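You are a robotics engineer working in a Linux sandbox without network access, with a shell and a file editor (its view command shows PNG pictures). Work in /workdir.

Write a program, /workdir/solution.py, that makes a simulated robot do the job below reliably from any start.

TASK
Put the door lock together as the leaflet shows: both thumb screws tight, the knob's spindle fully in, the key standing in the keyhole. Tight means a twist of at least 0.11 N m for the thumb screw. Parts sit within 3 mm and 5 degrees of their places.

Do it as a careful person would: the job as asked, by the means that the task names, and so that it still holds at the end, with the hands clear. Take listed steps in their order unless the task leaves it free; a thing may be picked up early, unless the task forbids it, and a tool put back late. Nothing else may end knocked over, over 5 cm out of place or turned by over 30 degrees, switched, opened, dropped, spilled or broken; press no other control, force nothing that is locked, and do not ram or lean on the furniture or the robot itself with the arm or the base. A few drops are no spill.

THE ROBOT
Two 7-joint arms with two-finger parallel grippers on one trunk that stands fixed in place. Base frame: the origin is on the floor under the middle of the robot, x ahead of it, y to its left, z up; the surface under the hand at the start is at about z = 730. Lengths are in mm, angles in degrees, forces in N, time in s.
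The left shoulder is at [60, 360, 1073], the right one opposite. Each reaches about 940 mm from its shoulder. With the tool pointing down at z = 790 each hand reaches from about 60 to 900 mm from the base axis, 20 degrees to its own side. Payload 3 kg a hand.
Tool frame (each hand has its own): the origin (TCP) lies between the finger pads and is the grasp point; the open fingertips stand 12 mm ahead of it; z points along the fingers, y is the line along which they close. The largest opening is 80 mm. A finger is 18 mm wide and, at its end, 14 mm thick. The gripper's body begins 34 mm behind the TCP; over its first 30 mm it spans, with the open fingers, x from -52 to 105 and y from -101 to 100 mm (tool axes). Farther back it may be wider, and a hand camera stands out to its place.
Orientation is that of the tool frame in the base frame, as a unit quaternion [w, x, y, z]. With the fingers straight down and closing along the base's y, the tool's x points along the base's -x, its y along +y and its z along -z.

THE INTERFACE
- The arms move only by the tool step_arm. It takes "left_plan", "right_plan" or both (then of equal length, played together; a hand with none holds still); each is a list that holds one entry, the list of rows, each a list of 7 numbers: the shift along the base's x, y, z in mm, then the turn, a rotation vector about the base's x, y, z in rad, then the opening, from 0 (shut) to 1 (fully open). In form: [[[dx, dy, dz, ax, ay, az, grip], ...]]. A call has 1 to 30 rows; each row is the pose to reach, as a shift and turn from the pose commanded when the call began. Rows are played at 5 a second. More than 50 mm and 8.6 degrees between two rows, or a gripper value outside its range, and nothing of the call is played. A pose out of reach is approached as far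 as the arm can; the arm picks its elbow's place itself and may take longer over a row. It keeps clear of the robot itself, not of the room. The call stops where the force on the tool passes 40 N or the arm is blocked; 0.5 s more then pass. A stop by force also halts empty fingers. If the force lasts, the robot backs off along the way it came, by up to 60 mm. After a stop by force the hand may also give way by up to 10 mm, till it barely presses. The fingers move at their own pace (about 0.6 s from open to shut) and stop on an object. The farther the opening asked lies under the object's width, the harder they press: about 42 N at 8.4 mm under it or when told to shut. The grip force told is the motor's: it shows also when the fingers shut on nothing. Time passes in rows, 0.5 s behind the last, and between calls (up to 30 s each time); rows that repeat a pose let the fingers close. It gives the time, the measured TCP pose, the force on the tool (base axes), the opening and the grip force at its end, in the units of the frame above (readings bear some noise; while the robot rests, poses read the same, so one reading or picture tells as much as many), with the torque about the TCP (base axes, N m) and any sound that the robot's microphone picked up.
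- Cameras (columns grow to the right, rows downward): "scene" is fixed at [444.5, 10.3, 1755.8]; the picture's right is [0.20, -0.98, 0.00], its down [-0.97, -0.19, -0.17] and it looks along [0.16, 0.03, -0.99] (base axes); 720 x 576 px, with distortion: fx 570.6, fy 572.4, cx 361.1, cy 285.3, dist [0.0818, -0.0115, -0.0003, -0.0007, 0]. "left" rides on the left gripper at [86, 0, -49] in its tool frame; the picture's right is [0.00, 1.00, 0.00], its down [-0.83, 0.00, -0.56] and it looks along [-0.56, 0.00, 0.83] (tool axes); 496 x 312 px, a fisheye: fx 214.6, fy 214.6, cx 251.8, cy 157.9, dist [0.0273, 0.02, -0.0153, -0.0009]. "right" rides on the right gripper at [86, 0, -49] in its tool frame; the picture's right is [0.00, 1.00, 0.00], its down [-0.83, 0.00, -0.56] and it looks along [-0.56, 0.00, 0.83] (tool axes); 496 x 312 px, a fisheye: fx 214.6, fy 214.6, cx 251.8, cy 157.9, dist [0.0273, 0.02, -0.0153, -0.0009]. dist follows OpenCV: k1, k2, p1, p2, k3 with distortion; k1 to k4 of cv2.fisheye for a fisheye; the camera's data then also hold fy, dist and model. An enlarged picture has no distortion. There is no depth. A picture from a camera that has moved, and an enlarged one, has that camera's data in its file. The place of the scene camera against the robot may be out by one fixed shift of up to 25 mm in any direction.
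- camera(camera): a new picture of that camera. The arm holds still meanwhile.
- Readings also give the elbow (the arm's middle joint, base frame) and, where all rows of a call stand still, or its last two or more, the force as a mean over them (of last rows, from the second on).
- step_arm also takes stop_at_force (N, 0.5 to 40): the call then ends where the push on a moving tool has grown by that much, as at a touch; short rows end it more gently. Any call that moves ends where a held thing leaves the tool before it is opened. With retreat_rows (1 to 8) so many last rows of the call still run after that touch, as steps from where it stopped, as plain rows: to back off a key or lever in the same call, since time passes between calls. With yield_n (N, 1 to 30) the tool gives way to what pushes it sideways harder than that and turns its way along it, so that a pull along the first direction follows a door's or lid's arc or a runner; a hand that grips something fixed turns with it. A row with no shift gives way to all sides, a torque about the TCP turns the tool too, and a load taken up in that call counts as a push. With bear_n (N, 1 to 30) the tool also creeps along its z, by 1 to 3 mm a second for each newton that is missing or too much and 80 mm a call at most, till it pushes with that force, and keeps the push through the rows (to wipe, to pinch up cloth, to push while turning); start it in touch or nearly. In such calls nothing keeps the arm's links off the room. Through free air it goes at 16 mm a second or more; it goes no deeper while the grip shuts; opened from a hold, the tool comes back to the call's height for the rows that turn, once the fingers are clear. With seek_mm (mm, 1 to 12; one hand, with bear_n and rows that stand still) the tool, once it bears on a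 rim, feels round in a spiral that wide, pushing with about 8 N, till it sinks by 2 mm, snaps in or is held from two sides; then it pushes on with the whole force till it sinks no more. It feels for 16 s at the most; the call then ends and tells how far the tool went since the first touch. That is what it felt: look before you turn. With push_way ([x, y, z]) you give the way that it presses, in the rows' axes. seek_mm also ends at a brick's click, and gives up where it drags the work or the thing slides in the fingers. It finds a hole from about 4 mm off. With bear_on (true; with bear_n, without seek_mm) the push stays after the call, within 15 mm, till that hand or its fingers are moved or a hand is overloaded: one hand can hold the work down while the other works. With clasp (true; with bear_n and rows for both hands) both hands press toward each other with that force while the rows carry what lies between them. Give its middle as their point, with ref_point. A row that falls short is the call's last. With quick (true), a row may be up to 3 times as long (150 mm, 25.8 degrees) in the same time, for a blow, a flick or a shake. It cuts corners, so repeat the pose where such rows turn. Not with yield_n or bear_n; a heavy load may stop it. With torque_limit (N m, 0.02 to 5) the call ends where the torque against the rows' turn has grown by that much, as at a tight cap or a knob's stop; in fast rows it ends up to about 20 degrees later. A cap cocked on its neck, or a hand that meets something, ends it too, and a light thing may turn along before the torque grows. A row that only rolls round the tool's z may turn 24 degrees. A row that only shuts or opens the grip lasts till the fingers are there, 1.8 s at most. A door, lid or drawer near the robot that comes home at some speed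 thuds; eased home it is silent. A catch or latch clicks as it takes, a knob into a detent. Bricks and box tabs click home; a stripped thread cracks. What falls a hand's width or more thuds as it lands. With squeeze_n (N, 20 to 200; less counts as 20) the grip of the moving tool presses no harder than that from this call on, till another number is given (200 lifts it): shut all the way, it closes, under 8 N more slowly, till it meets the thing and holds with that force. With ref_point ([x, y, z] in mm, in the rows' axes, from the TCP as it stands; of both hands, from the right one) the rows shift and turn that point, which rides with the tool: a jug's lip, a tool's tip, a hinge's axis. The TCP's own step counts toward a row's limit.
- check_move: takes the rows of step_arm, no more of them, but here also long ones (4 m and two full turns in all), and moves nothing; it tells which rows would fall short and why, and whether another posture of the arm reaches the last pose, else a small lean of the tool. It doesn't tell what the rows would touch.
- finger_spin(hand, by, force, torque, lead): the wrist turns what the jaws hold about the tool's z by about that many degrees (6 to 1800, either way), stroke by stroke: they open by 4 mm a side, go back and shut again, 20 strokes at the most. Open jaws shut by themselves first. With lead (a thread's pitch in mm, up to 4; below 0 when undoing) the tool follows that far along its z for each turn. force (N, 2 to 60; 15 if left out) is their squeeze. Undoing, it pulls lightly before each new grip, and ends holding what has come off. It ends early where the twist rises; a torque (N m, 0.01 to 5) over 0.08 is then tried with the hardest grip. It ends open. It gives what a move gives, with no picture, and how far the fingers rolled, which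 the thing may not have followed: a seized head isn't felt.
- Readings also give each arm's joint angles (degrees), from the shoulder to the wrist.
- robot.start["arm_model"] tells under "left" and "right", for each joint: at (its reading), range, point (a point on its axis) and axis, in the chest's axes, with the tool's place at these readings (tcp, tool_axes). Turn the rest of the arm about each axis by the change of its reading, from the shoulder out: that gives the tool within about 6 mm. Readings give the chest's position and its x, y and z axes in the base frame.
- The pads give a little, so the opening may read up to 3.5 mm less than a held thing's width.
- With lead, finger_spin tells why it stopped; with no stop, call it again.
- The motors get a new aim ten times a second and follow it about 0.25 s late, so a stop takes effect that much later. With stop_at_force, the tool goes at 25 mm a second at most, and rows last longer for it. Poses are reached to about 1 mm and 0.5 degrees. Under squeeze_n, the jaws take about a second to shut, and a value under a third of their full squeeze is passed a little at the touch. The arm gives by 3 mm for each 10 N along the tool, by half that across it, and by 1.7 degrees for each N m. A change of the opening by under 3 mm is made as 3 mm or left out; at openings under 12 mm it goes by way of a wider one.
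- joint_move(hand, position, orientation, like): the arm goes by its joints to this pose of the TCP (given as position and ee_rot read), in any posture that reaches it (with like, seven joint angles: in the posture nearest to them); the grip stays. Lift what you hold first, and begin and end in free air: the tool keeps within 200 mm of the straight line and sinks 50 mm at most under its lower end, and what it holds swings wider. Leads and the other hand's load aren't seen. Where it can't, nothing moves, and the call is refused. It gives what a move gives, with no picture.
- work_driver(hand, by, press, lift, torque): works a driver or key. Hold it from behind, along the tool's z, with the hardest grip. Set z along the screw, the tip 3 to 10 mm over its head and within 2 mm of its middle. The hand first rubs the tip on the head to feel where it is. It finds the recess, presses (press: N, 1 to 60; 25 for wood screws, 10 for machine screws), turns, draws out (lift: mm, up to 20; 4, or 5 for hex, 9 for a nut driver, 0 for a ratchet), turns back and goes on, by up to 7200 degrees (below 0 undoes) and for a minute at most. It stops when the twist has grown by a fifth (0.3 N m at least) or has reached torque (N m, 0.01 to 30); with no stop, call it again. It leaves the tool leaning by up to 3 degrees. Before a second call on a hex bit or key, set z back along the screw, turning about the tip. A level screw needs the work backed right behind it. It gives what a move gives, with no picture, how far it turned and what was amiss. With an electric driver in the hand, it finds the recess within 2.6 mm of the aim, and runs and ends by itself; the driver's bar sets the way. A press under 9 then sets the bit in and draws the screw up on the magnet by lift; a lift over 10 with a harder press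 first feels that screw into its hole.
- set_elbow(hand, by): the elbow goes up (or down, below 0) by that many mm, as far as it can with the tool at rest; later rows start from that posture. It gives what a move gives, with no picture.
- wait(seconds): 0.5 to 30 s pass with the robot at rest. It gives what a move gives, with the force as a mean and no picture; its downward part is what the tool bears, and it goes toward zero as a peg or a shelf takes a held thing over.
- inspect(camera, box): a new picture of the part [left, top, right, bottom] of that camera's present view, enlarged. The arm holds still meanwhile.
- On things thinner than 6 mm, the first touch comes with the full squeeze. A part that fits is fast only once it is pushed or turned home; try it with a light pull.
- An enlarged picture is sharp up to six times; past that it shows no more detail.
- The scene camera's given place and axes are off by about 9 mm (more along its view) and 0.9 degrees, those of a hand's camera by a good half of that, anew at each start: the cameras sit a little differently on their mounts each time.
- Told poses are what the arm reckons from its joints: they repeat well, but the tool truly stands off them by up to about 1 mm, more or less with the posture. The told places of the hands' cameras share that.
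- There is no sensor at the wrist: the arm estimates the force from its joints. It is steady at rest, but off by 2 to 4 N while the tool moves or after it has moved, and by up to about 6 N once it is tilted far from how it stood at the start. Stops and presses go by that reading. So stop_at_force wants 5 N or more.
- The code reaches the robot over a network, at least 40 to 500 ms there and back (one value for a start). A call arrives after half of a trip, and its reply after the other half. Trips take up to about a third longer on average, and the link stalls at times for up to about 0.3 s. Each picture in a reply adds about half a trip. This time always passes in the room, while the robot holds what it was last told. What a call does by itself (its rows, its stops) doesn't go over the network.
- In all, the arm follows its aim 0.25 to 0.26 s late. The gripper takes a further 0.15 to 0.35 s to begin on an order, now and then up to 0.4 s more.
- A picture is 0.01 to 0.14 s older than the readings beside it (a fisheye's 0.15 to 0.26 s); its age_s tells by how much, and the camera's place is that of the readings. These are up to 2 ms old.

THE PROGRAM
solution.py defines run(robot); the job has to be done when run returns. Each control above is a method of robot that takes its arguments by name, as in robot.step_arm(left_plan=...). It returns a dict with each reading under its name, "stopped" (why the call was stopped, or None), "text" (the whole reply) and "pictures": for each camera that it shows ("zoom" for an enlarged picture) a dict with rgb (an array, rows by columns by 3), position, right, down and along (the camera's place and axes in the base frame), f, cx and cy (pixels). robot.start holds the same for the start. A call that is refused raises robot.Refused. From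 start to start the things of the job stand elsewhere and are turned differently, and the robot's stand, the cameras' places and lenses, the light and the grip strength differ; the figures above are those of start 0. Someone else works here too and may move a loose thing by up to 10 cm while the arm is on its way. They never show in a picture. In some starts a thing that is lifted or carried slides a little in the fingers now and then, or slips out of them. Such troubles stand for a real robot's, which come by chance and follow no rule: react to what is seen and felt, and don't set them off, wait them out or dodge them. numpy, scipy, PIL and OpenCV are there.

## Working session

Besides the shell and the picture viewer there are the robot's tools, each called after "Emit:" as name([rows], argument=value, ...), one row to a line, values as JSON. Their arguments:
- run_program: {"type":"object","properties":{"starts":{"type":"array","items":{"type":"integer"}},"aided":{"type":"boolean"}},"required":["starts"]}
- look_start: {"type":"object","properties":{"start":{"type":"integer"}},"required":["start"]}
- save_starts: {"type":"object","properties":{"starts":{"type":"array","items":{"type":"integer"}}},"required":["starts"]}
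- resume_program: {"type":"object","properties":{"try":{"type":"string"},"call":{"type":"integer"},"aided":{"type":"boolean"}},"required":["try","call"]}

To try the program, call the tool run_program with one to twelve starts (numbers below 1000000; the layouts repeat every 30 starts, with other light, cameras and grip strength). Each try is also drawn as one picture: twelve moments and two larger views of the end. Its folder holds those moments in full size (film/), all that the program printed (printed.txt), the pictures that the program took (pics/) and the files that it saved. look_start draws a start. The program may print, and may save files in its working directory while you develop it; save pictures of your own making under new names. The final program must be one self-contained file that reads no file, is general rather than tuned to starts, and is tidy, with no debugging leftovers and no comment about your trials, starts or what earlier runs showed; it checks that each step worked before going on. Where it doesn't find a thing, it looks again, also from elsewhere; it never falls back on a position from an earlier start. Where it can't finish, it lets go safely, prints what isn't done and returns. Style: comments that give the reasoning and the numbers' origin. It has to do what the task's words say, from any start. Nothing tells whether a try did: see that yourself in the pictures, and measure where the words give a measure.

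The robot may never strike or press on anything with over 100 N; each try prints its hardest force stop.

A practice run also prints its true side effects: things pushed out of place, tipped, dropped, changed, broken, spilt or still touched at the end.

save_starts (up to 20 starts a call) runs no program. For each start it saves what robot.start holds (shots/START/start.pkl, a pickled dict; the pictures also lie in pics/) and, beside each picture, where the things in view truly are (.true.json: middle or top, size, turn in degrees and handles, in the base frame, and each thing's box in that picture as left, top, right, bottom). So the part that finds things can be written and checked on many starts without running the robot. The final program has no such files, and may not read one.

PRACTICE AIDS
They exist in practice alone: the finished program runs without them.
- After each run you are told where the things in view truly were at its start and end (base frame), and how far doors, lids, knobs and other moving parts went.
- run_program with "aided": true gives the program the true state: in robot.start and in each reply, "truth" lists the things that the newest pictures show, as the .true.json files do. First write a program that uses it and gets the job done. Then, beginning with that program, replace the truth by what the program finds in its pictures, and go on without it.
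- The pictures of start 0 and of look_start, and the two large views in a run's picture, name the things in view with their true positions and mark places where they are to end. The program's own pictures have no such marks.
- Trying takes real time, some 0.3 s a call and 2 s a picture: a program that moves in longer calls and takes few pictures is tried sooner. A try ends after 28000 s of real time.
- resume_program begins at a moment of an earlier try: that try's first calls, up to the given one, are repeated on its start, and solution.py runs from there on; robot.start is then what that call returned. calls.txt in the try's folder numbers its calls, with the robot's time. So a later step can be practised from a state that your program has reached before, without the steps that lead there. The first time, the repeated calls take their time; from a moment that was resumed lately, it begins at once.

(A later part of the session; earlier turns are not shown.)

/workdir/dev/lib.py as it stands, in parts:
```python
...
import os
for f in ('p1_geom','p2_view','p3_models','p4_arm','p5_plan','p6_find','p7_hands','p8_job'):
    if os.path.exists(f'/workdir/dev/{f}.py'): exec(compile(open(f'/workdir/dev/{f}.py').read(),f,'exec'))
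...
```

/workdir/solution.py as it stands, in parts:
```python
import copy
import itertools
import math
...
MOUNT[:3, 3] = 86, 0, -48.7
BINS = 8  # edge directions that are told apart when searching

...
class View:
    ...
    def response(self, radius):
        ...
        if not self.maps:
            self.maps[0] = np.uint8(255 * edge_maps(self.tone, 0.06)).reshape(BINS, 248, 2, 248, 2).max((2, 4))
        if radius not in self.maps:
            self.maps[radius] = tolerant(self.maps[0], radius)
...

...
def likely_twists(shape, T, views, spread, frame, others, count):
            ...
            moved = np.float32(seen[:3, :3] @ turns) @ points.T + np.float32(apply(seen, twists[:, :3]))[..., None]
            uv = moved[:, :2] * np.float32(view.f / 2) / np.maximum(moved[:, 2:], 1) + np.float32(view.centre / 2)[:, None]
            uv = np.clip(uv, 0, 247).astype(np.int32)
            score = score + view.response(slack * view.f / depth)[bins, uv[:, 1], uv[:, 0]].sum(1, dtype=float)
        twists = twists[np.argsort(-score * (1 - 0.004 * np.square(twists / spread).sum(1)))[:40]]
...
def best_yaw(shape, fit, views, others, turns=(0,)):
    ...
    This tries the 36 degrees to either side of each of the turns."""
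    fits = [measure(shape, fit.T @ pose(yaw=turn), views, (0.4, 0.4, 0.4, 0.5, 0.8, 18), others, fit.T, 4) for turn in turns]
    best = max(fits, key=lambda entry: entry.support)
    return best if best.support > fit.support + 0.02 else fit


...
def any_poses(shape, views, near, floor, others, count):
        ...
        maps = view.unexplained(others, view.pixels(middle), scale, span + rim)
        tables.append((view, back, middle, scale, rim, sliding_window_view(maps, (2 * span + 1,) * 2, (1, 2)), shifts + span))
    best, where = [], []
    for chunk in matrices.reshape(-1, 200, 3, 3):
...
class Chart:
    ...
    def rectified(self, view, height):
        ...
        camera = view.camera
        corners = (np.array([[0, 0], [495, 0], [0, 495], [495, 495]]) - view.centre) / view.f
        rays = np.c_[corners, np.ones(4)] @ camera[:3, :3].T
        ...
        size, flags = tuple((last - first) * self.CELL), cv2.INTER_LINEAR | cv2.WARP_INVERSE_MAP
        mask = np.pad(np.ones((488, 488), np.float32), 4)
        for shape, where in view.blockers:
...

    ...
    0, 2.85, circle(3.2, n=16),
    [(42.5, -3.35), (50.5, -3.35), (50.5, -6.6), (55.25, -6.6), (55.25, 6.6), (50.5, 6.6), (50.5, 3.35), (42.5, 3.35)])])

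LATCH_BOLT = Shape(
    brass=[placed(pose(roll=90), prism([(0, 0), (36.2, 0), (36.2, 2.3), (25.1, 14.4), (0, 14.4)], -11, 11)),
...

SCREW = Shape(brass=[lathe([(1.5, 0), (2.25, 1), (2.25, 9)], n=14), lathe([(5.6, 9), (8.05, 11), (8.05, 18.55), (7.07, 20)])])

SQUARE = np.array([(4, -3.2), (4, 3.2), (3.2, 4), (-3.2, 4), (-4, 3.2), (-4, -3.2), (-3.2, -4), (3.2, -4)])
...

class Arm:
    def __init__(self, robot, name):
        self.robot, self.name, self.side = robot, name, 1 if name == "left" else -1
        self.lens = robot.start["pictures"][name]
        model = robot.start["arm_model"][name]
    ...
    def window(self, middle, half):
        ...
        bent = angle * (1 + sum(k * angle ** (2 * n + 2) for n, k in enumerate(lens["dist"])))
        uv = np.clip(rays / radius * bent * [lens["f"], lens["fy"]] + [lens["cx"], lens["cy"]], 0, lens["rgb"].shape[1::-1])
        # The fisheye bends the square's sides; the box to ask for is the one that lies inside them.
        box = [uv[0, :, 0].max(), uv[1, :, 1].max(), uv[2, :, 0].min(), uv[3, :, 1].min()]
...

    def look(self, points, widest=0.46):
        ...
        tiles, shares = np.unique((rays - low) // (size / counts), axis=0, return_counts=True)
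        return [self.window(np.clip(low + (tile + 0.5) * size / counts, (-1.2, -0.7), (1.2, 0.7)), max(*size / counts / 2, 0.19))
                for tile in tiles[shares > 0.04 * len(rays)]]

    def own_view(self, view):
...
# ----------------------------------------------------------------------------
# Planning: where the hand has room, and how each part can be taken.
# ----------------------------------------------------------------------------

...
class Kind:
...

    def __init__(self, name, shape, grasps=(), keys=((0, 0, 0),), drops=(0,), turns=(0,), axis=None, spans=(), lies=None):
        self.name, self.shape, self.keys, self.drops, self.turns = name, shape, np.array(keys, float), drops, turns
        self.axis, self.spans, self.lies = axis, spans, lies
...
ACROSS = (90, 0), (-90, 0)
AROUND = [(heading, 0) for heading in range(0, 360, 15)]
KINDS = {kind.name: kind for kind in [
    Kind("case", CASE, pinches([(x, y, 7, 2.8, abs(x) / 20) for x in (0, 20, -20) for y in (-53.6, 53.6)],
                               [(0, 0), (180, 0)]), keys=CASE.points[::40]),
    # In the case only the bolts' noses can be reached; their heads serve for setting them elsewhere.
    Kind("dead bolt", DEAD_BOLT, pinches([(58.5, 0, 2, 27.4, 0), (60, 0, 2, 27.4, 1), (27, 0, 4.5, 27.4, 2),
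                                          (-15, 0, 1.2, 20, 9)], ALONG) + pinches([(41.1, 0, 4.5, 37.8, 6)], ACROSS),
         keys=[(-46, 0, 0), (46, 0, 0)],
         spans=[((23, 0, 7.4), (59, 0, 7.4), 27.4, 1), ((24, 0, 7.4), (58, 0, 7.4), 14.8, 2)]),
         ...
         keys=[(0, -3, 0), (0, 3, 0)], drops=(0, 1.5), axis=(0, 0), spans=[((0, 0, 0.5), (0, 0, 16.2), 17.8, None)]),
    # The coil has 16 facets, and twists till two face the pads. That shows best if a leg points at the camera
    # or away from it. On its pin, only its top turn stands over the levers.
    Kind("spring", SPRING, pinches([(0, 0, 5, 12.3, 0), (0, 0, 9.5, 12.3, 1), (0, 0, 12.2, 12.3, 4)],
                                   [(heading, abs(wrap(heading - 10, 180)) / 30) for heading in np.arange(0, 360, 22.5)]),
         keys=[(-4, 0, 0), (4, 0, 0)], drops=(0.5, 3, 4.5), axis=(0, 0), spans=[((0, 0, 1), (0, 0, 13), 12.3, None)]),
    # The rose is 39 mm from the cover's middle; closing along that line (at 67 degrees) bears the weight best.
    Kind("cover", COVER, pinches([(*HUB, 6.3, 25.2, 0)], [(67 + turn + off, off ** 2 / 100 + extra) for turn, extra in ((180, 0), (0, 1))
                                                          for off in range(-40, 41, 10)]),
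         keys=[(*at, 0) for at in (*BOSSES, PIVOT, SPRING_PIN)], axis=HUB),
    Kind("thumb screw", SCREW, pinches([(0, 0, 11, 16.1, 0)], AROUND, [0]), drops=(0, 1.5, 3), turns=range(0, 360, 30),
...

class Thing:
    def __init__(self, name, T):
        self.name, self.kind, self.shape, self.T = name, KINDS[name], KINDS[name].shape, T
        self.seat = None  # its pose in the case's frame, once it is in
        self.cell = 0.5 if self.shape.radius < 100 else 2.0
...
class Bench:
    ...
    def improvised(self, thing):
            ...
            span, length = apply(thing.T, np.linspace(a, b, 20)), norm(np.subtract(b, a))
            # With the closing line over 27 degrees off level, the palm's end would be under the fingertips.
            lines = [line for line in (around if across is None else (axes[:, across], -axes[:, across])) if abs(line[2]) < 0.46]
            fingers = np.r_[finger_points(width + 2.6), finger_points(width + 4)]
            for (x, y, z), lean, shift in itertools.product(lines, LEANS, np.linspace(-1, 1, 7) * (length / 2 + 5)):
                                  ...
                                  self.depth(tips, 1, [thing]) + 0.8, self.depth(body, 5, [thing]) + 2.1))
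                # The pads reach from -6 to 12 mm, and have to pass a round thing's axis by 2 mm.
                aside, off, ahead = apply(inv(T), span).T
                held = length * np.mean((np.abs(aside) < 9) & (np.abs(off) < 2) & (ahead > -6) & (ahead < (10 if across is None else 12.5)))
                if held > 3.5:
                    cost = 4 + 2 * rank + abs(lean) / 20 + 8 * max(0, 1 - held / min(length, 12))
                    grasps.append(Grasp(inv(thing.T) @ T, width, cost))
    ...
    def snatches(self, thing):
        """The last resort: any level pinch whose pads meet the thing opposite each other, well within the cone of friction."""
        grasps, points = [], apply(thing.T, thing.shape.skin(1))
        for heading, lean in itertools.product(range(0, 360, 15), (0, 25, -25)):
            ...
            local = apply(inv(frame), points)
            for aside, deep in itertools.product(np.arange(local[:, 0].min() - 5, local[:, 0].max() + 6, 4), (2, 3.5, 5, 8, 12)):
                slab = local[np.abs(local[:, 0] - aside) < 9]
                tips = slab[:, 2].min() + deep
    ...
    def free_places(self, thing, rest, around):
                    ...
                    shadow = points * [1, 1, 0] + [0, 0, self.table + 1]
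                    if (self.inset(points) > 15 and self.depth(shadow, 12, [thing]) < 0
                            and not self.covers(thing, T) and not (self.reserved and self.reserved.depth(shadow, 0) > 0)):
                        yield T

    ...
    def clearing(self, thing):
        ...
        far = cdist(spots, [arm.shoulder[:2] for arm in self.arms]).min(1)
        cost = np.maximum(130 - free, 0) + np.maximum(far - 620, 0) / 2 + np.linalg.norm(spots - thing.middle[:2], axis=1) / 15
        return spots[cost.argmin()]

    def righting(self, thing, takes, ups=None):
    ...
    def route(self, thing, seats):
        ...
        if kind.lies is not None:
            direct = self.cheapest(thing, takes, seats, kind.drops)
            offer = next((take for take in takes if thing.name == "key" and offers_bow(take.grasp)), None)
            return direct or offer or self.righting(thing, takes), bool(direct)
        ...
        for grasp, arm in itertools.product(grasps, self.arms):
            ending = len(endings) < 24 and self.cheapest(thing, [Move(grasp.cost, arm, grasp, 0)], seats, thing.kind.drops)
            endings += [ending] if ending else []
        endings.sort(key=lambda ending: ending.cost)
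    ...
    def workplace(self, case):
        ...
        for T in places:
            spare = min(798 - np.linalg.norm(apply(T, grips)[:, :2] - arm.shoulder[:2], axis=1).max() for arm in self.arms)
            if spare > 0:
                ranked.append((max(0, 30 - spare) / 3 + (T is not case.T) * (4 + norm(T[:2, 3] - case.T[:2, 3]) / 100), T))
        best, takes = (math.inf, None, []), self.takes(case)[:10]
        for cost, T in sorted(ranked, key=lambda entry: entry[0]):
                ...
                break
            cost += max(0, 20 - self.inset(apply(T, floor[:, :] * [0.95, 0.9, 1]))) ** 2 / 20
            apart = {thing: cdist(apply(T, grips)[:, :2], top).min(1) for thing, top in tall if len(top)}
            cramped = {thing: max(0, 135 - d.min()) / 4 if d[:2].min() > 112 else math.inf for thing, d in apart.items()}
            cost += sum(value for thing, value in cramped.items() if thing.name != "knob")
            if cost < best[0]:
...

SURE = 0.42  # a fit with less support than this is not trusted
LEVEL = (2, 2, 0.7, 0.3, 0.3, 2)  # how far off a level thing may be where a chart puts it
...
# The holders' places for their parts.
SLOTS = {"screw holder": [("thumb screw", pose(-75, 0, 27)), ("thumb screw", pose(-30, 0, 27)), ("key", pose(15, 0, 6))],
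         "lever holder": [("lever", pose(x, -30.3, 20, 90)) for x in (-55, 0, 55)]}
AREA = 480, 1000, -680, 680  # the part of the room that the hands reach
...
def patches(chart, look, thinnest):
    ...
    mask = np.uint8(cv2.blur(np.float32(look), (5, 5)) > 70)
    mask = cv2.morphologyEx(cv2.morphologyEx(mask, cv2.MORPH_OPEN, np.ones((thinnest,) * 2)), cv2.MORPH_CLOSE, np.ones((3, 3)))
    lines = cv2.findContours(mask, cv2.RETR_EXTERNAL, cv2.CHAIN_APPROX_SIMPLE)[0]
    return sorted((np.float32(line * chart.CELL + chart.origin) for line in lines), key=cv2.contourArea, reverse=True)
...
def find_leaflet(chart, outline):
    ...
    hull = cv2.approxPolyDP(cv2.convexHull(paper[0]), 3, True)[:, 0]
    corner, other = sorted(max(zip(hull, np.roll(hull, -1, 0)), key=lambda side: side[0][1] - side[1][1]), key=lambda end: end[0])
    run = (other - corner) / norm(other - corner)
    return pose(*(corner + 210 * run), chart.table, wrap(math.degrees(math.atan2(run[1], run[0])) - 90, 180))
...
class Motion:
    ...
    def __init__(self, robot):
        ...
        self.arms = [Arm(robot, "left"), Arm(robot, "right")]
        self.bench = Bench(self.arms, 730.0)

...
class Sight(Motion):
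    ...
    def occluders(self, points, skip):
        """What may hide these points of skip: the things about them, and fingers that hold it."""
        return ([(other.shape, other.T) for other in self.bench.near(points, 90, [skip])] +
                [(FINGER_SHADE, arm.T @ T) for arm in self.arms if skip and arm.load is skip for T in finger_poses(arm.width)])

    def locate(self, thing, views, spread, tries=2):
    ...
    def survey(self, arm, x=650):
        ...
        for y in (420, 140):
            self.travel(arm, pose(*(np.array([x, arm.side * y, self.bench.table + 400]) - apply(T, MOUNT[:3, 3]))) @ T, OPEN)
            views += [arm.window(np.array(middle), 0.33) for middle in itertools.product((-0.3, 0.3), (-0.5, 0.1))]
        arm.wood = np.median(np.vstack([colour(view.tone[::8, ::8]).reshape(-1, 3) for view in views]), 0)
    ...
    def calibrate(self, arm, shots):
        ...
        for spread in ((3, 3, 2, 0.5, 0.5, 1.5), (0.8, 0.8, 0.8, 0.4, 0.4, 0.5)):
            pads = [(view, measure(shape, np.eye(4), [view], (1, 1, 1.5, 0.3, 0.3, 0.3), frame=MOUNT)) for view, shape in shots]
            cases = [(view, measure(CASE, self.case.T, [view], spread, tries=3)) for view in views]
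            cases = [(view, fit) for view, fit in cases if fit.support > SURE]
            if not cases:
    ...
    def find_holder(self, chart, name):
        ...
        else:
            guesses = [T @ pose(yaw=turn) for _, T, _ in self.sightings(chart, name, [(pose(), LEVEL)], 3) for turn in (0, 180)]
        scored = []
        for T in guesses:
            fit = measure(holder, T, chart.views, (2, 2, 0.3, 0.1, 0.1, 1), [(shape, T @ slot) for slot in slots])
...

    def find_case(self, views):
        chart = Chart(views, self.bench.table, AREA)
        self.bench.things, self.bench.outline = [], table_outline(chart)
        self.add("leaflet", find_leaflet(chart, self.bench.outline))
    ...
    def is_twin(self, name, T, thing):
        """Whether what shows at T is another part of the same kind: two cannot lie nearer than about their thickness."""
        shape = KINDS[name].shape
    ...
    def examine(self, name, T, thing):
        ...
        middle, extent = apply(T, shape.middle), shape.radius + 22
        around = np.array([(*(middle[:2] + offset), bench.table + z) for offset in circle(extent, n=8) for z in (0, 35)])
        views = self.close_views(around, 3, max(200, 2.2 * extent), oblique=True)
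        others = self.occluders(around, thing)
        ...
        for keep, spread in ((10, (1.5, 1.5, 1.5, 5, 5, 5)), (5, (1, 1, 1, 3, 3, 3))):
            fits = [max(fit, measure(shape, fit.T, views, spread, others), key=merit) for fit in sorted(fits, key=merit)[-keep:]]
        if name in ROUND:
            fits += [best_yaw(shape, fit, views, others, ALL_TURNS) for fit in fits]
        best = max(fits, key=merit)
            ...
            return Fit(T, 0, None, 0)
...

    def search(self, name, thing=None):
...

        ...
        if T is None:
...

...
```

```bash
cd /workdir; cat > dev/tidy1.py <<'E'
def sub(f,a,b):
    f='dev/'+f+'.py'; s=open(f).read(); assert s.count(a)==1,(f,a,s.count(a)); open(f,'w').write(s.replace(a,b))
sub('p1_geom','import copy\n','''"""Puts the door lock together as its leaflet shows.

Each hand camera is first calibrated on its own fingers and on the case. The parts are then found
by laying the edges of their shapes on the pictures, and the case is brought where both hands
reach all of it. Every part goes the same way: it is looked at from near by, taken, measured in
the fingers, measured again with the case over its seat, lowered till it touches, let go, and
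checked where it lies. A step that fails is tried again once the part and the lock have been
found anew; a part that has fallen over is first turned upright.

The sections build on each other: poses, solids, seeing, the parts' shapes, the arms, planning,
finding, handling, and the job itself.
"""

import copy
''')
sub('p2_view','''            uv = moved[:, :2] * np.float32(view.f / 2) / np.maximum(moved[:, 2:], 1) + np.float32(view.centre / 2)[:, None]
            uv = np.clip(uv, 0, 247).astype(np.int32)
''','''            uv = moved[:, :2] * np.float32(view.f / 2) / np.maximum(moved[:, 2:], 1)
            uv = np.clip(uv + np.float32(view.centre / 2)[:, None], 0, SIDE // 2 - 1).astype(np.int32)
''')
sub('p2_view','BINS = 8  #','SIDE = 496  # an enlarged picture is so many pixels wide and high\nBINS = 8  #')
sub('p2_view','''            self.maps[0] = np.uint8(255 * edge_maps(self.tone, 0.06)).reshape(BINS, 248, 2, 248, 2).max((2, 4))
''','''            full = np.uint8(255 * edge_maps(self.tone, 0.06))
            self.maps[0] = full.reshape(BINS, SIDE // 2, 2, SIDE // 2, 2).max((2, 4))
''')
sub('p2_view','corners = (np.array([[0, 0], [495, 0], [0, 495], [495, 495]]) - view.centre) / view.f','corners = (rect(0, SIDE - 1, 0, SIDE - 1) - view.centre) / view.f')
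sub('p2_view','np.ones((488, 488), np.float32)','np.ones((SIDE - 8,) * 2, np.float32)')
sub('p2_view','''    fits = [measure(shape, fit.T @ pose(yaw=turn), views, (0.4, 0.4, 0.4, 0.5, 0.8, 18), others, fit.T, 4) for turn in turns]
''','''    spread = 0.4, 0.4, 0.4, 0.5, 0.8, 18
    fits = [measure(shape, fit.T @ pose(yaw=turn), views, spread, others, fit.T, 4) for turn in turns]
''')
sub('p2_view','''        tables.append((view, back, middle, scale, rim, sliding_window_view(maps, (2 * span + 1,) * 2, (1, 2)), shifts + span))
''','''        windows = sliding_window_view(maps, (2 * span + 1,) * 2, (1, 2))
        tables.append((view, back, middle, scale, rim, windows, shifts + span))
''')
sub('p3_models','''    [(42.5, -3.35), (50.5, -3.35), (50.5, -6.6), (55.25, -6.6), (55.25, 6.6), (50.5, 6.6), (50.5, 3.35), (42.5, 3.35)])])
''','''    [(42.5, -3.35), (50.5, -3.35), (50.5, -6.6), (55.25, -6.6),
     (55.25, 6.6), (50.5, 6.6), (50.5, 3.35), (42.5, 3.35)])])
''')
sub('p3_models','''n=14), lathe([(5.6, 9),''','''n=14),
                     lathe([(5.6, 9),''')
sub('p4_arm','''        uv = np.clip(rays / radius * bent * [lens["f"], lens["fy"]] + [lens["cx"], lens["cy"]], 0, lens["rgb"].shape[1::-1])
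''','''        uv = rays / radius * bent * [lens["f"], lens["fy"]] + [lens["cx"], lens["cy"]]
        uv = np.clip(uv, 0, lens["rgb"].shape[1::-1])
''')
sub('p4_arm','''        return [self.window(np.clip(low + (tile + 0.5) * size / counts, (-1.2, -0.7), (1.2, 0.7)), max(*size / counts / 2, 0.19))
                for tile in tiles[shares > 0.04 * len(rays)]]
''','''        middles = low + (tiles[shares > 0.04 * len(rays)] + 0.5) * size / counts
        half = max(*size / counts / 2, 0.19)
        return [self.window(middle, half) for middle in np.clip(middles, (-1.2, -0.7), (1.2, 0.7))]
''')
sub('p4_arm','''class Arm:
''','''class Arm:
    """One arm with its hand and camera, and what it holds."""

''')
sub('p5_plan','''# Planning: where the hand has room, and how each part can be taken.
''','''# Planning: where the hand has room, and how each part can be taken. Costs only
# rank the ways: 0 is upright and roomy, a lean or a tight gap adds 2 to 7, and
# setting a part down for a new hold has to save 5 to be worth its risk.
''')
sub('p5_plan','''turns=(0,), axis=None, spans=(), lies=None):''','''turns=(0,),
                 axis=None, spans=(), lies=None):''')
sub('p5_plan','''AROUND = [(heading, 0) for heading in range(0, 360, 15)]
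''','''AROUND = [(heading, 0) for heading in range(0, 360, 15)]
# The spring's coil has 16 facets, and twists till two face the pads. That shows best if
# a leg (their mean line is at 10 degrees) points at the camera or away from it.
FACETS = [(heading, abs(wrap(heading - 10, 180)) / 30) for heading in np.arange(0, 360, 22.5)]
# The rose is 39 mm from the cover's middle; closing along that line (at 67 degrees) bears the weight best.
BALANCED = [(67 + turn + off, off ** 2 / 100 + extra)
            for turn, extra in ((180, 0), (0, 1)) for off in range(-40, 41, 10)]
''')
sub('p5_plan','''    # The coil has 16 facets, and twists till two face the pads. That shows best if a leg points at the camera
    # or away from it. On its pin, only its top turn stands over the levers.
    Kind("spring", SPRING, pinches([(0, 0, 5, 12.3, 0), (0, 0, 9.5, 12.3, 1), (0, 0, 12.2, 12.3, 4)],
                                   [(heading, abs(wrap(heading - 10, 180)) / 30) for heading in np.arange(0, 360, 22.5)]),
''','''    # On its pin, only the coil's top turn stands over the levers.
    Kind("spring", SPRING, pinches([(0, 0, 5, 12.3, 0), (0, 0, 9.5, 12.3, 1), (0, 0, 12.2, 12.3, 4)], FACETS),
''')
sub('p5_plan','''    # The rose is 39 mm from the cover's middle; closing along that line (at 67 degrees) bears the weight best.
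    Kind("cover", COVER, pinches([(*HUB, 6.3, 25.2, 0)], [(67 + turn + off, off ** 2 / 100 + extra) for turn, extra in ((180, 0), (0, 1))
                                                          for off in range(-40, 41, 10)]),
''','''    Kind("cover", COVER, pinches([(*HUB, 6.3, 25.2, 0)], BALANCED),
''')
sub('p5_plan','''class Thing:
''','''class Thing:
    """Something on the table, and where it is thought to be."""

''')
sub('p5_plan','''            # With the closing line over 27 degrees off level, the palm's end would be under the fingertips.
            lines = [line for line in (around if across is None else (axes[:, across], -axes[:, across])) if abs(line[2]) < 0.46]
''','''            # The pads reach from -6 to 12 mm, and have to pass a round thing's axis by 2 mm.
            lines, front = (around, 10) if across is None else ((axes[:, across], -axes[:, across]), 12.5)
            # With the closing line over 27 degrees off level, the palm's end would be under the fingertips.
            lines = [line for line in lines if abs(line[2]) < 0.46]
''')
sub('p5_plan','''                # The pads reach from -6 to 12 mm, and have to pass a round thing's axis by 2 mm.
                aside, off''','''                aside, off''')
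sub('p5_plan','(ahead < (10 if across is None else 12.5)))','(ahead < front))')
sub('p5_plan','"""The last resort: any level pinch whose pads meet the thing opposite each other, well within the cone of friction."""','''"""The last resort: any level pinch whose pads meet the thing opposite each other
        (within 22 degrees of the closing line, which friction holds with ease)."""''')
sub('p5_plan','''            for aside, deep in itertools.product(np.arange(local[:, 0].min() - 5, local[:, 0].max() + 6, 4), (2, 3.5, 5, 8, 12)):
''','''            asides = np.arange(local[:, 0].min() - 5, local[:, 0].max() + 6, 4)
            for aside, deep in itertools.product(asides, (2, 3.5, 5, 8, 12)):
''')
sub('p5_plan','''                    if (self.inset(points) > 15 and self.depth(shadow, 12, [thing]) < 0
                            and not self.covers(thing, T) and not (self.reserved and self.reserved.depth(shadow, 0) > 0)):
''','''                    if (self.inset(points) > 15 and self.depth(shadow, 12, [thing]) < 0 and not self.covers(thing, T)
                            and not (self.reserved and self.reserved.depth(shadow, 0) > 0)):
''')
sub('p5_plan','''        cost = np.maximum(130 - free, 0) + np.maximum(far - 620, 0) / 2 + np.linalg.norm(spots - thing.middle[:2], axis=1) / 15
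        return spots[cost.argmin()]
''','''        way = np.linalg.norm(spots - thing.middle[:2], axis=1)
        return spots[np.argmin(np.maximum(130 - free, 0) + np.maximum(far - 620, 0) / 2 + way / 15)]
''')
sub('p5_plan','seats, thing.kind.drops)\n            endings','seats, kind.drops)\n            endings')
sub('p5_plan','''            spare = min(798 - np.linalg.norm(apply(T, grips)[:, :2] - arm.shoulder[:2], axis=1).max() for arm in self.arms)
            if spare > 0:
                ranked.append((max(0, 30 - spare) / 3 + (T is not case.T) * (4 + norm(T[:2, 3] - case.T[:2, 3]) / 100), T))
''','''            # At the table's height an upright hand gets 798 mm from its shoulder (see Arm.spare).
            spare = 798 - cdist(apply(T, grips)[:, :2], [arm.shoulder[:2] for arm in self.arms]).max()
            if spare > 0:
                carrying = 0 if T is case.T else 4 + norm(T[:2, 3] - case.T[:2, 3]) / 100
                ranked.append((max(0, 30 - spare) / 3 + carrying, T))
''')
sub('p5_plan','apply(T, floor[:, :] * [0.95','apply(T, floor * [0.95')
sub('p5_plan','''            cramped = {thing: max(0, 135 - d.min()) / 4 if d[:2].min() > 112 else math.inf for thing, d in apart.items()}
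''','''            cramped = {thing: max(0, 135 - distances.min()) / 4 if distances[:2].min() > 112 else math.inf
                       for thing, distances in apart.items()}
''')
sub('p6_find','''("thumb screw", pose(-30, 0, 27)), ("key", pose(15, 0, 6))],''','''("thumb screw", pose(-30, 0, 27)),
                          ("key", pose(15, 0, 6))],''')
sub('p6_find','''    mask = cv2.morphologyEx(cv2.morphologyEx(mask, cv2.MORPH_OPEN, np.ones((thinnest,) * 2)), cv2.MORPH_CLOSE, np.ones((3, 3)))
''','''    mask = cv2.morphologyEx(mask, cv2.MORPH_OPEN, np.ones((thinnest,) * 2))
    mask = cv2.morphologyEx(mask, cv2.MORPH_CLOSE, np.ones((3, 3)))
''')
sub('p6_find','''    corner, other = sorted(max(zip(hull, np.roll(hull, -1, 0)), key=lambda side: side[0][1] - side[1][1]), key=lambda end: end[0])
''','''    foot = max(zip(hull, np.roll(hull, -1, 0)), key=lambda side: side[0][1] - side[1][1])
    corner, other = sorted(foot, key=lambda end: end[0])
''')
sub('p6_find','''        return ([(other.shape, other.T) for other in self.bench.near(points, 90, [skip])] +
                [(FINGER_SHADE, arm.T @ T) for arm in self.arms if skip and arm.load is skip for T in finger_poses(arm.width)])
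''','''        holding = [arm for arm in self.arms if skip and arm.load is skip]
        return ([(other.shape, other.T) for other in self.bench.near(points, 90, [skip])] +
                [(FINGER_SHADE, arm.T @ T) for arm in holding for T in finger_poses(arm.width)])
''')
sub('p6_find','''            self.travel(arm, pose(*(np.array([x, arm.side * y, self.bench.table + 400]) - apply(T, MOUNT[:3, 3]))) @ T, OPEN)
''','''            eye = np.array([x, arm.side * y, self.bench.table + 400])
            self.travel(arm, pose(*(eye - apply(T, MOUNT[:3, 3]))) @ T, OPEN)
''')
sub('p6_find','''            pads = [(view, measure(shape, np.eye(4), [view], (1, 1, 1.5, 0.3, 0.3, 0.3), frame=MOUNT)) for view, shape in shots]
''','''            pads = [(view, measure(shape, np.eye(4), [view], (1, 1, 1.5, 0.3, 0.3, 0.3), frame=MOUNT))
                    for view, shape in shots]
''')
sub('p6_find','''            guesses = [T @ pose(yaw=turn) for _, T, _ in self.sightings(chart, name, [(pose(), LEVEL)], 3) for turn in (0, 180)]
''','''            guesses = [T @ pose(yaw=turn) for _, T, _ in self.sightings(chart, name, [(pose(), LEVEL)], 3)
                       for turn in (0, 180)]
''')
sub('p6_find','is another part of the same kind: two cannot lie nearer than about their thickness."""','is another part of that kind: two cannot lie nearer than about their thickness."""')
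sub('p6_find','''        around = np.array([(*(middle[:2] + offset), bench.table + z) for offset in circle(extent, n=8) for z in (0, 35)])
''','''        around = np.array([(x, y, bench.table + z) for x, y in circle(extent, *middle[:2], 8) for z in (0, 35)])
''')
sub('p6_find','''            fits = [max(fit, measure(shape, fit.T, views, spread, others), key=merit) for fit in sorted(fits, key=merit)[-keep:]]
''','''            fits = [max(fit, measure(shape, fit.T, views, spread, others), key=merit)
                    for fit in sorted(fits, key=merit)[-keep:]]
''')
sub('p6_find','# Views from far-apart postures disagree by up to a millimetre, so each is judged after a small shift of its own.','# Views from far-apart postures disagree by up to a millimetre, so each is judged after a shift of its own.')
sub('p6_find','''        return Fit(best.T, sum(fit.support * fit.count for fit in alone) / (sum(fit.count for fit in alone) + 1), None, best.count)
''','''        support = sum(fit.support * fit.count for fit in alone) / (sum(fit.count for fit in alone) + 1)
        return Fit(best.T, support, None, best.count)
''')
sub('p6_find','''    def find_case(self, views):
''','''    def find_case(self, views):
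        """Finds the table's edge and the leaflet; gives the likely poses of the case, the best first."""
''')
sub('p6_find','''    def find_again(self, thing):
''','''    def find_again(self, thing):
        """Makes sure of a thing's pose after trouble. The lock is heavy, and mostly still where it was."""
''')
sub('p6_find','SURE = 0.42  # a fit with less support than this is not trusted','SURE = 0.42  # the least support that is trusted: chance gives about 0.25, a thing in plain view 0.6 and more')
sub('p6_find','self.bench = Bench(self.arms, 730.0)','self.bench = Bench(self.arms, 730.0)  # the table\'s stated height, till the calibration measures it')
sub('p7_hands','''            if landed:  # pictures and arm together can miss by more than the 0.7 mm of play; this may drag the case a little
''','''            # Pictures and arm together can miss by more than the 0.7 mm of play. Feeling may drag the case a little.
            if landed:
''')
sub('p8_job','''        move = (thing.kind.lies is None and self.bench.detour(thing, [held], thing.middle)) or self.bench.righting(thing, [held])
''','''        stands = thing.kind.lies is None
        move = (stands and self.bench.detour(thing, [held], thing.middle)) or self.bench.righting(thing, [held])
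''')
sub('p8_job','''        if any(cover.depth(thing.points, 0) > 0 for thing in bench.things if thing.name in LOOSE and thing is not cover):
''','''        loose = [thing for thing in bench.things if thing.name in LOOSE and thing is not cover]
        if any(cover.depth(thing.points, 0) > 0 for thing in loose):
''')
sub('p8_job','''        part = next(thing for thing in self.bench.all(name) if thing.seat is not None and thing not in self.fitted.values())
''','''        part = next(thing for thing in self.bench.all(name)
                    if thing.seat is not None and thing not in self.fitted.values())
''')
sub('p8_job','''class Job(Hands):
''','''class Job(Hands):
    """The leaflet's steps in their order, each repeated till it is seen to be done."""

''')
E
python3 dev/tidy1.py && cat > dev/all.sh <<'E'
#!/bin/bash
cd /workdir; python3 - $(ls dev/p[1-9]_*.py) "$@" <<'P'
import sys,ast
s='\n\n\n'.join(open(f).read().strip('\n') for f in sys.argv[1:])+'\n'
ast.parse(s); open('solution.py','w').write(s)
P
E
dev/all.sh; awk 'length($0)>120 {print FILENAME":"FNR": "$0}' dev/p*.py; wc solution.py; grep -n -E '^\s*$' solution.py | awk -F: 'p==$1-1{c++; if(c>=2) print "3 blank at",$1} p!=$1-1{c=0} {p=$1}'; pgrep -af t42; tail -n 1 out/t42_0.txt
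```

```text
  2319  16319 127408 solution.py
{'dead bolt': '0/30', 'lever': '4/90', 'latch bolt': '0/30', 'follower': '0/30', 'spring': '1/30', 'cover': '0/30', 'thumb screw': '0/60', 'knob': '0/29', 'key': '1/30'}
```

```bash
cd /workdir; (OMP_NUM_THREADS=1 python3 dev/t8.py $(seq 0 14) > out/t8c.txt 2>&1 &) ; OMP_NUM_THREADS=1 timeout 560 python3 dev/t8.py $(seq 15 29) > out/t8d.txt 2>&1; sleep 15; diff <(cat out/t8a.txt out/t8b.txt | sed 's/ \[.*//') <(cat out/t8c.txt out/t8d.txt | sed 's/ \[.*//') && echo same; dev/all.sh dev/hooks.py dev/ckpt.py dev/stress.py
```

```text
same
```

Emit:
run_program(starts=[171,175,178,184], aided=true)

```text
start 171: the program ran to its end; ended at 1823 s after 945 calls; force stops 0; side effects: none; picture: runs/040_start171/film.png
truly, at the start (base frame, mm): lock case middle [677.0, 34.0, 742.0], turned -5.0 degrees; dead bolt middle [657.0, 343.0, 737.0], turned -72.0 degrees; latch bolt middle [807.0, 30.0, 737.0], turned -92.0 degrees; square-holed follower middle [869.0, 259.0, 739.0], turned -3.0 degrees; latch spring middle [557.0, -276.0, 737.0], turned -164.0 degrees; lock lever middle [764.0, 332.0, 751.0], turned 4.0 degrees; lock lever middle [768.0, 277.0, 751.0], turned 4.0 degrees; lock lever middle [772.0, 223.0, 751.0], turned 4.0 degrees; lock cover middle [796.0, -292.0, 748.0], turned 2.0 degrees; door knob middle [806.0, -416.0, 767.0], turned 172.0 degrees; iron key middle [649.0, -285.0, 774.0], turned -98.0 degrees; thumb screw middle [662.0, -196.0, 767.0], turned -98.0 degrees; thumb screw middle [656.0, -240.0, 767.0], turned -98.0 degrees; screw holder middle [651.0, -270.0, 748.0], turned -98.0 degrees; cover holder middle [771.0, -213.0, 739.0], turned -84.0 degrees; lever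 holder middle [772.0, 278.0, 740.0], turned -86.0 degrees
truly, at the end (base frame, mm): lock case middle [672.0, 28.0, 742.0], turned 120.0 degrees; dead bolt middle [671.0, 60.0, 740.0], turned 120.0 degrees; latch bolt middle [636.0, 26.0, 740.0], turned 120.0 degrees; square-holed follower middle [673.0, -13.0, 742.0], turned 120.0 degrees; latch spring middle [648.0, 36.0, 740.0], turned 120.0 degrees; lock lever middle [679.0, 42.0, 737.0], turned 119.0 degrees; lock lever middle [679.0, 42.0, 740.0], turned 120.0 degrees; lock lever middle [679.0, 42.0, 743.0], turned 119.0 degrees; lock cover middle [673.0, 28.0, 758.0], turned 120.0 degrees; door knob middle [677.0, -10.0, 773.0], turned -150.0 degrees; iron key middle [697.0, 52.0, 771.0], turned 120.0 degrees; thumb screw middle [633.0, 75.0, 754.0], turned 121.0 degrees; thumb screw middle [734.0, -6.0, 754.0], turned 122.0 degrees; screw holder middle [649.0, -270.0, 748.0], turned -97.0 degrees
Trying again: injected drop.
Trying again: injected drop.
Trying again: injected drop.
Trying again: injected drop.
Trying again: injected drop.
The lock is put together.

start 175: the program ran to its end; ended at 382 s after 369 calls; force stops 0; side effects: none; picture: runs/040_start175/film.png
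truly, at the start (base frame, mm): lock case middle [679.0, 146.0, 742.0], turned -85.0 degrees; dead bolt middle [728.0, 326.0, 737.0], turned -95.0 degrees; latch bolt middle [772.0, 135.0, 737.0], turned -90.0 degrees; square-holed follower middle [577.0, 37.0, 739.0], turned 154.0 degrees; latch spring middle [851.0, 269.0, 737.0], turned -143.0 degrees; lock lever middle [839.0, 467.0, 751.0], turned -10.0 degrees; lock lever middle [829.0, 413.0, 751.0], turned -10.0 degrees; lock lever middle [819.0, 359.0, 751.0], turned -10.0 degrees; lock cover middle [749.0, -155.0, 750.0], turned -98.0 degrees; door knob middle [845.0, 86.0, 767.0], turned -101.0 degrees; iron key middle [632.0, -148.0, 774.0], turned -89.0 degrees; thumb screw middle [630.0, -58.0, 767.0], turned -89.0 degrees; thumb screw middle [631.0, -103.0, 767.0], turned -89.0 degrees; screw holder middle [631.0, -133.0, 748.0], turned -89.0 degrees; lever holder middle [832.0, 412.0, 740.0], turned -100.0 degrees; cover holder middle [754.0, -72.0, 739.0], turned -86.0 degrees
truly, at the end (base frame, mm): lock case middle [625.0, 119.0, 742.0], turned -60.0 degrees; dead bolt middle [627.0, 87.0, 740.0], turned -60.0 degrees; latch bolt middle [661.0, 121.0, 740.0], turned -60.0 degrees; square-holed follower middle [625.0, 161.0, 742.0], turned -59.0 degrees; latch spring middle [851.0, 269.0, 737.0], turned -143.0 degrees; lock lever middle [618.0, 105.0, 743.0], turned -60.0 degrees; lock lever middle [618.0, 105.0, 740.0], turned -60.0 degrees; lock lever middle [618.0, 105.0, 737.0], turned -60.0 degrees; lock cover middle [749.0, -155.0, 750.0], turned -98.0 degrees; door knob middle [845.0, 86.0, 767.0], turned -101.0 degrees; iron key middle [632.0, -148.0, 774.0], turned -89.0 degrees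; thumb screw middle [629.0, -58.0, 767.0], turned -89.0 degrees; thumb screw middle [631.0, -103.0, 767.0], turned -89.0 degrees
Stopped, because no hand can bring the spring to its place. Not done: spring, cover, thumb screw, thumb screw, knob, key.

start 178: the program ran to its end; ended at 2314 s after 1111 calls; force stops 0; side effects: none; picture: runs/040_start178/film.png
truly, at the start (base frame, mm): lock case middle [711.0, 158.0, 742.0], turned -90.0 degrees; dead bolt middle [568.0, 234.0, 737.0], turned 75.0 degrees; latch bolt middle [682.0, 403.0, 737.0], turned -100.0 degrees; square-holed follower middle [872.0, 120.0, 739.0], turned 19.0 degrees; latch spring middle [543.0, -19.0, 737.0], turned -108.0 degrees; lock lever middle [775.0, 443.0, 751.0], turned 10.0 degrees; lock lever middle [784.0, 389.0, 751.0], turned 10.0 degrees; lock lever middle [794.0, 335.0, 751.0], turned 10.0 degrees; lock cover middle [779.0, -81.0, 755.0], turned -66.0 degrees; door knob middle [563.0, -182.0, 767.0], turned -95.0 degrees; iron key middle [647.0, -123.0, 774.0], turned -87.0 degrees; thumb screw middle [642.0, -33.0, 767.0], turned -87.0 degrees; thumb screw middle [645.0, -78.0, 767.0], turned -87.0 degrees; screw holder middle [646.0, -108.0, 748.0], turned -87.0 degrees; cover holder middle [749.0, -123.0, 739.0], turned -85.0 degrees; lever holder middle [788.0, 389.0, 740.0], turned -80.0 degrees
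truly, at the end (base frame, mm): lock case middle [632.0, 119.0, 742.0], turned -92.0 degrees; dead bolt middle [617.0, 92.0, 740.0], turned -92.0 degrees; latch bolt middle [664.0, 102.0, 740.0], turned -92.0 degrees; square-holed follower middle [654.0, 155.0, 742.0], turned -91.0 degrees; latch spring middle [649.0, 100.0, 740.0], turned -93.0 degrees; lock lever middle [619.0, 112.0, 737.0], turned -92.0 degrees; lock lever middle [619.0, 112.0, 740.0], turned -92.0 degrees; lock lever middle [619.0, 112.0, 743.0], turned -92.0 degrees; lock cover middle [633.0, 120.0, 758.0], turned -93.0 degrees; door knob middle [649.0, 155.0, 773.0], turned 88.0 degrees; iron key middle [599.0, 113.0, 771.0], turned -92.0 degrees; thumb screw middle [640.0, 59.0, 754.0], turned -51.0 degrees; thumb screw middle [598.0, 181.0, 754.0], turned -128.0 degrees
Trying again: injected drop.
Trying again: injected drop.
Trying again: injected drop.
Trying again: the spring has slid too far in the fingers.
Trying again: injected drop.
Trying again: injected drop.
Trying again: injected drop.
Trying again: injected drop.
The lock is put together.

start 184: the program ran to its end; ended at 2389 s after 1317 calls; force stops 0; side effects: none; picture: runs/040_start184/film.png
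truly, at the start (base frame, mm): lock case middle [695.0, -34.0, 742.0], turned 153.0 degrees; dead bolt middle [668.0, 186.0, 737.0], turned -92.0 degrees; latch bolt middle [735.0, 247.0, 737.0], turned -96.0 degrees; square-holed follower middle [686.0, 87.0, 739.0], turned 177.0 degrees; latch spring middle [890.0, 86.0, 737.0], turned -10.0 degrees; lock lever middle [820.0, 268.0, 751.0], turned 19.0 degrees; lock lever middle [838.0, 216.0, 751.0], turned 19.0 degrees; lock lever middle [855.0, 164.0, 751.0], turned 19.0 degrees; lock cover middle [858.0, -361.0, 746.0], turned 84.0 degrees; door knob middle [712.0, -481.0, 767.0], turned -34.0 degrees; iron key middle [638.0, -293.0, 774.0], turned -105.0 degrees; thumb screw middle [662.0, -206.0, 767.0], turned -105.0 degrees; thumb screw middle [650.0, -250.0, 767.0], turned -105.0 degrees; screw holder middle [642.0, -279.0, 748.0], turned -105.0 degrees
truly, at the end (base frame, mm): lock case middle [636.0, -28.0, 742.0], turned -89.0 degrees; dead bolt middle [621.0, -57.0, 740.0], turned -89.0 degrees; latch bolt middle [669.0, -42.0, 740.0], turned -89.0 degrees; square-holed follower middle [655.0, 9.0, 742.0], turned -89.0 degrees; lock lever middle [623.0, -37.0, 737.0], turned -89.0 degrees; lock lever middle [623.0, -37.0, 740.0], turned -89.0 degrees; lock lever middle [623.0, -37.0, 743.0], turned -89.0 degrees; lock cover middle [636.0, -28.0, 758.0], turned -89.0 degrees; door knob middle [650.0, 8.0, 773.0], turned -87.0 degrees; iron key middle [601.0, -36.0, 771.0], turned -88.0 degrees; thumb screw middle [648.0, -88.0, 754.0], turned 172.0 degrees; thumb screw middle [598.0, 31.0, 754.0], turned 123.0 degrees; screw holder middle [642.0, -280.0, 748.0], turned -106.0 degrees
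Trying again: injected drop.
Trying again: injected drop.
Trying again: injected drop.
Trying again: the left hand did not get where it was sent (stopped in row 16 (left hand): the held thing left the tool; the commanded pose is now the measured one).
Trying again: injected drop.
Trying again: injected drop.
Trying again: injected drop.
Trying again: injected drop.
Trying again: injected drop.
Trying again: the left hand did not get where it was sent (stopped in row 5 (left hand): the held thing left the tool; the commanded pose is now the measured one).
Trying again: the fingers met something on the way down to the key.
The lock is put together.
```

```bash
cd /workdir; grep -v '  fit' runs/040_start175/log.txt | tail -22 | cut -c1-400; cat > dev/t49.py <<'E'
exec(open('/workdir/dev/t23.py').read().split("if __name__")[0])
S=state('/workdir/runs/040_start175',175,6); B=S.bench; t=B.all('spring')[0]
for o in B.things: print(o.name,o.middle,round(yaw_of(o.T)),round(tilt_of(o.T),1),o.seat is not None)
takes=B.takes(t); print(len(takes),[(m.arm.name,round(m.cost,1),np.round(np.r_[lean_and_heading(m.grasp.T)]).tolist(),m.grasp.T[2,3].round(1)) for m in takes[:8]])
seats=[S.case.T@STEPS[6][1]]
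end=[B.cheapest(t,[Move(g.cost,a,g,0)],seats,t.kind.drops) for g in t.kind.grasps if t.kind.goes_in_by(g) for a in S.arms]
print('endings',[(e.arm.name,round(e.cost,1),round(lean_and_heading(e.grasp.T)[1]),e.drop) for e in end if e])
print(B.route(t,seats))
cv2.imwrite('/workdir/out/p.png',plot(B,[t],0.9))
E
OMP_NUM_THREADS=1 python3 dev/t49.py
```

```text
[266s c235]   held [-18.6  -13.56  43.42   0.24   0.37   0.15] None
[269s c242]   held [-18.32 -13.43  28.47  -0.17  -0.02  -0.21] None
[274s c250]   held [-17.07 -12.84  13.9   -0.04  -0.06  -0.04] None
[279s c263] seated lever [ 0.28  0.2   0.6  -0.01 -0.04 -0.02]
[279s c263] ## checkpoint 4 call 263
[279s c263] == latch bolt left cost 12.9 at [771. 136. 736.] tilt 0 grasp [-50.01   7.1   13.67] [-0. -0. -0.  0.] 16.6 0.5 wind 29
[295s c274] set_down latch bolt [672.  19. 730.] tilt 0
[306s c281] == latch bolt left cost 3.5 at [696.  46. 737.] tilt 0 grasp [36.   0.  13.5] [ 0. -0.  0.  0.] 31.0 0 wind 32
[318s c296] insert latch bolt
[324s c302]   held [52.84 34.43 38.32  0.7  -1.26 -0.39] None
[327s c310]   held [52.83 34.01 24.4   0.04 -1.15  0.03] None
[334s c321]   held [52.54 33.65  2.87  0.15 -0.9  -0.02] None
[340s c333] seated latch bolt [ 0.27 -0.18 -0.48  1.07  0.08  0.21]
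[340s c333] ## checkpoint 5 call 333
[340s c333] == follower left cost 2.0 at [576.  38. 738.] tilt 0 grasp [-0.  -0.  24.3] [ 0. -0.  0. 45.] 26.8 0 wind 12
[355s c342] insert follower
[364s c345]   held [-36.04  15.12  25.98   0.4    0.06  -0.18] None
[366s c351]   held [-36.12  15.43  11.07   0.03  -0.1    0.  ] None
[370s c357]   held [-36.54  15.22   3.32  -0.2   -0.06  -0.14] None
[374s c368] seated follower [ 0.16  0.45  0.37 -0.1   0.13 -0.06]
[374s c368] ## checkpoint 6 call 368
[374s c368] STUCK no hand can bring the spring to its place
leaflet [1042.96  336.73  862.5 ] -4 0.0 False
case [624.4  120.28 742.07] -60 0.2 False
cover [ 750.48 -155.49  746.92] -98 8.0 False
screw holder [885.35 280.32 748.02] -94 0.0 False
thumb screw [894.55 354.32 767.35] -94 0.0 False
thumb screw [889.62 308.7  767.21] -94 0.0 False
key [884.39 265.35 773.54] -94 0.0 False
lever holder [832.68 415.76 739.35] -100 0.0 False
lever [617.72 106.24 742.66] -60 0.2 True
lever [617.46 106.74 739.81] -60 0.2 True
lever [617.26 106.48 736.96] -60 0.2 True
knob [845.02  87.51 765.83] 0 0.0 False
dead bolt [625.98  87.88 740.13] -60 0.2 True
latch bolt [660.31 121.74 739.81] -60 0.2 True
follower [624.21 162.06 740.88] -60 0.2 True
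spring [850.05 270.01 736.77] -143 0.1 False
cover holder [755.78 -70.7  737.89] -86 0.3 False
0 []
endings [('left', np.float64(3.1), 0, 3), ('right', np.float64(4.8), 0, 3), ('right', np.float64(3.1), 180, 3), ('left', np.float64(3.2), 22, 3), ('right', np.float64(3.2), 22, 3), ('left', np.float64(7.6), -158, 3), ('right', np.float64(3.2), -158, 3), ('right', np.float64(3.9), 158, 3), ('left', np.float64(3.9), -22, 3), ('left', np.float64(4.0), 45, 3), ('right', np.float64(4.0), 45, 3), ('left', np.float64(4.0), -135, 3), ('right', np.float64(4.0), -135, 3), ('left', np.float64(5.5), 135, 3), ('right', np.float64(4.6), 135, 3), ('left', np.float64(4.6), -45, 3), ('left', np.float64(4.7), 68, 3), ('right', np.float64(4.7), 68, 3), ('left', np.float64(4.7), -112, 3), ('right', np.float64(4.7), -112, 3), ('left', np.float64(5.4), 112, 3), ('right', np.float64(5.4), 112, 3), ('left', np.float64(5.4), -68, 3), ('right', np.float64(9.0), -68, 3), ('left', np.float64(5.5), 90, 3), ('right', np.float64(5.5), 90, 3), ('left', np.float64(5.5), -90, 3), ('right', np.float64(5.5), -90, 3), ('left', np.float64(4.6), 0, 0.5), ('right', np.float64(6.3), 0, 0.5), ('right', np.float64(4.6), 180, 0.5), ('left', np.float64(4.7), 22, 0.5), ('right', np.float64(4.7), 22, 0.5), ('left', np.float64(9.1), -158, 0.5), ('right', np.float64(4.7), -158, 0.5), ('right', np.float64(5.4), 158, 0.5), ('left', np.float64(5.4), -22, 0.5), ('left', np.float64(5.5), 45, 0.5), ('right', np.float64(5.5), 45, 0.5), ('left', np.float64(5.5), -135, 0.5), ('right', np.float64(5.5), -135, 0.5), ('left', np.float64(7.0), 135, 0.5), ('right', np.float64(6.1), 135, 0.5), ('left', np.float64(6.1), -45, 0.5), ('left', np.float64(6.2), 68, 0.5), ('right', np.float64(6.2), 68, 0.5), ('left', np.float64(6.2), -112, 0.5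), ('right', np.float64(6.2), -112, 0.5), ('left', np.float64(6.9), 112, 0.5), ('right', np.float64(6.9), 112, 0.5), ('left', np.float64(6.9), -68, 0.5), ('right', np.float64(10.5), -68, 0.5), ('left', np.float64(7.0), 90, 0.5), ('right', np.float64(7.0), 90, 0.5), ('left', np.float64(7.0), -90, 0.5), ('right', np.float64(7.0), -90, 0.5)]
(None, True)
```

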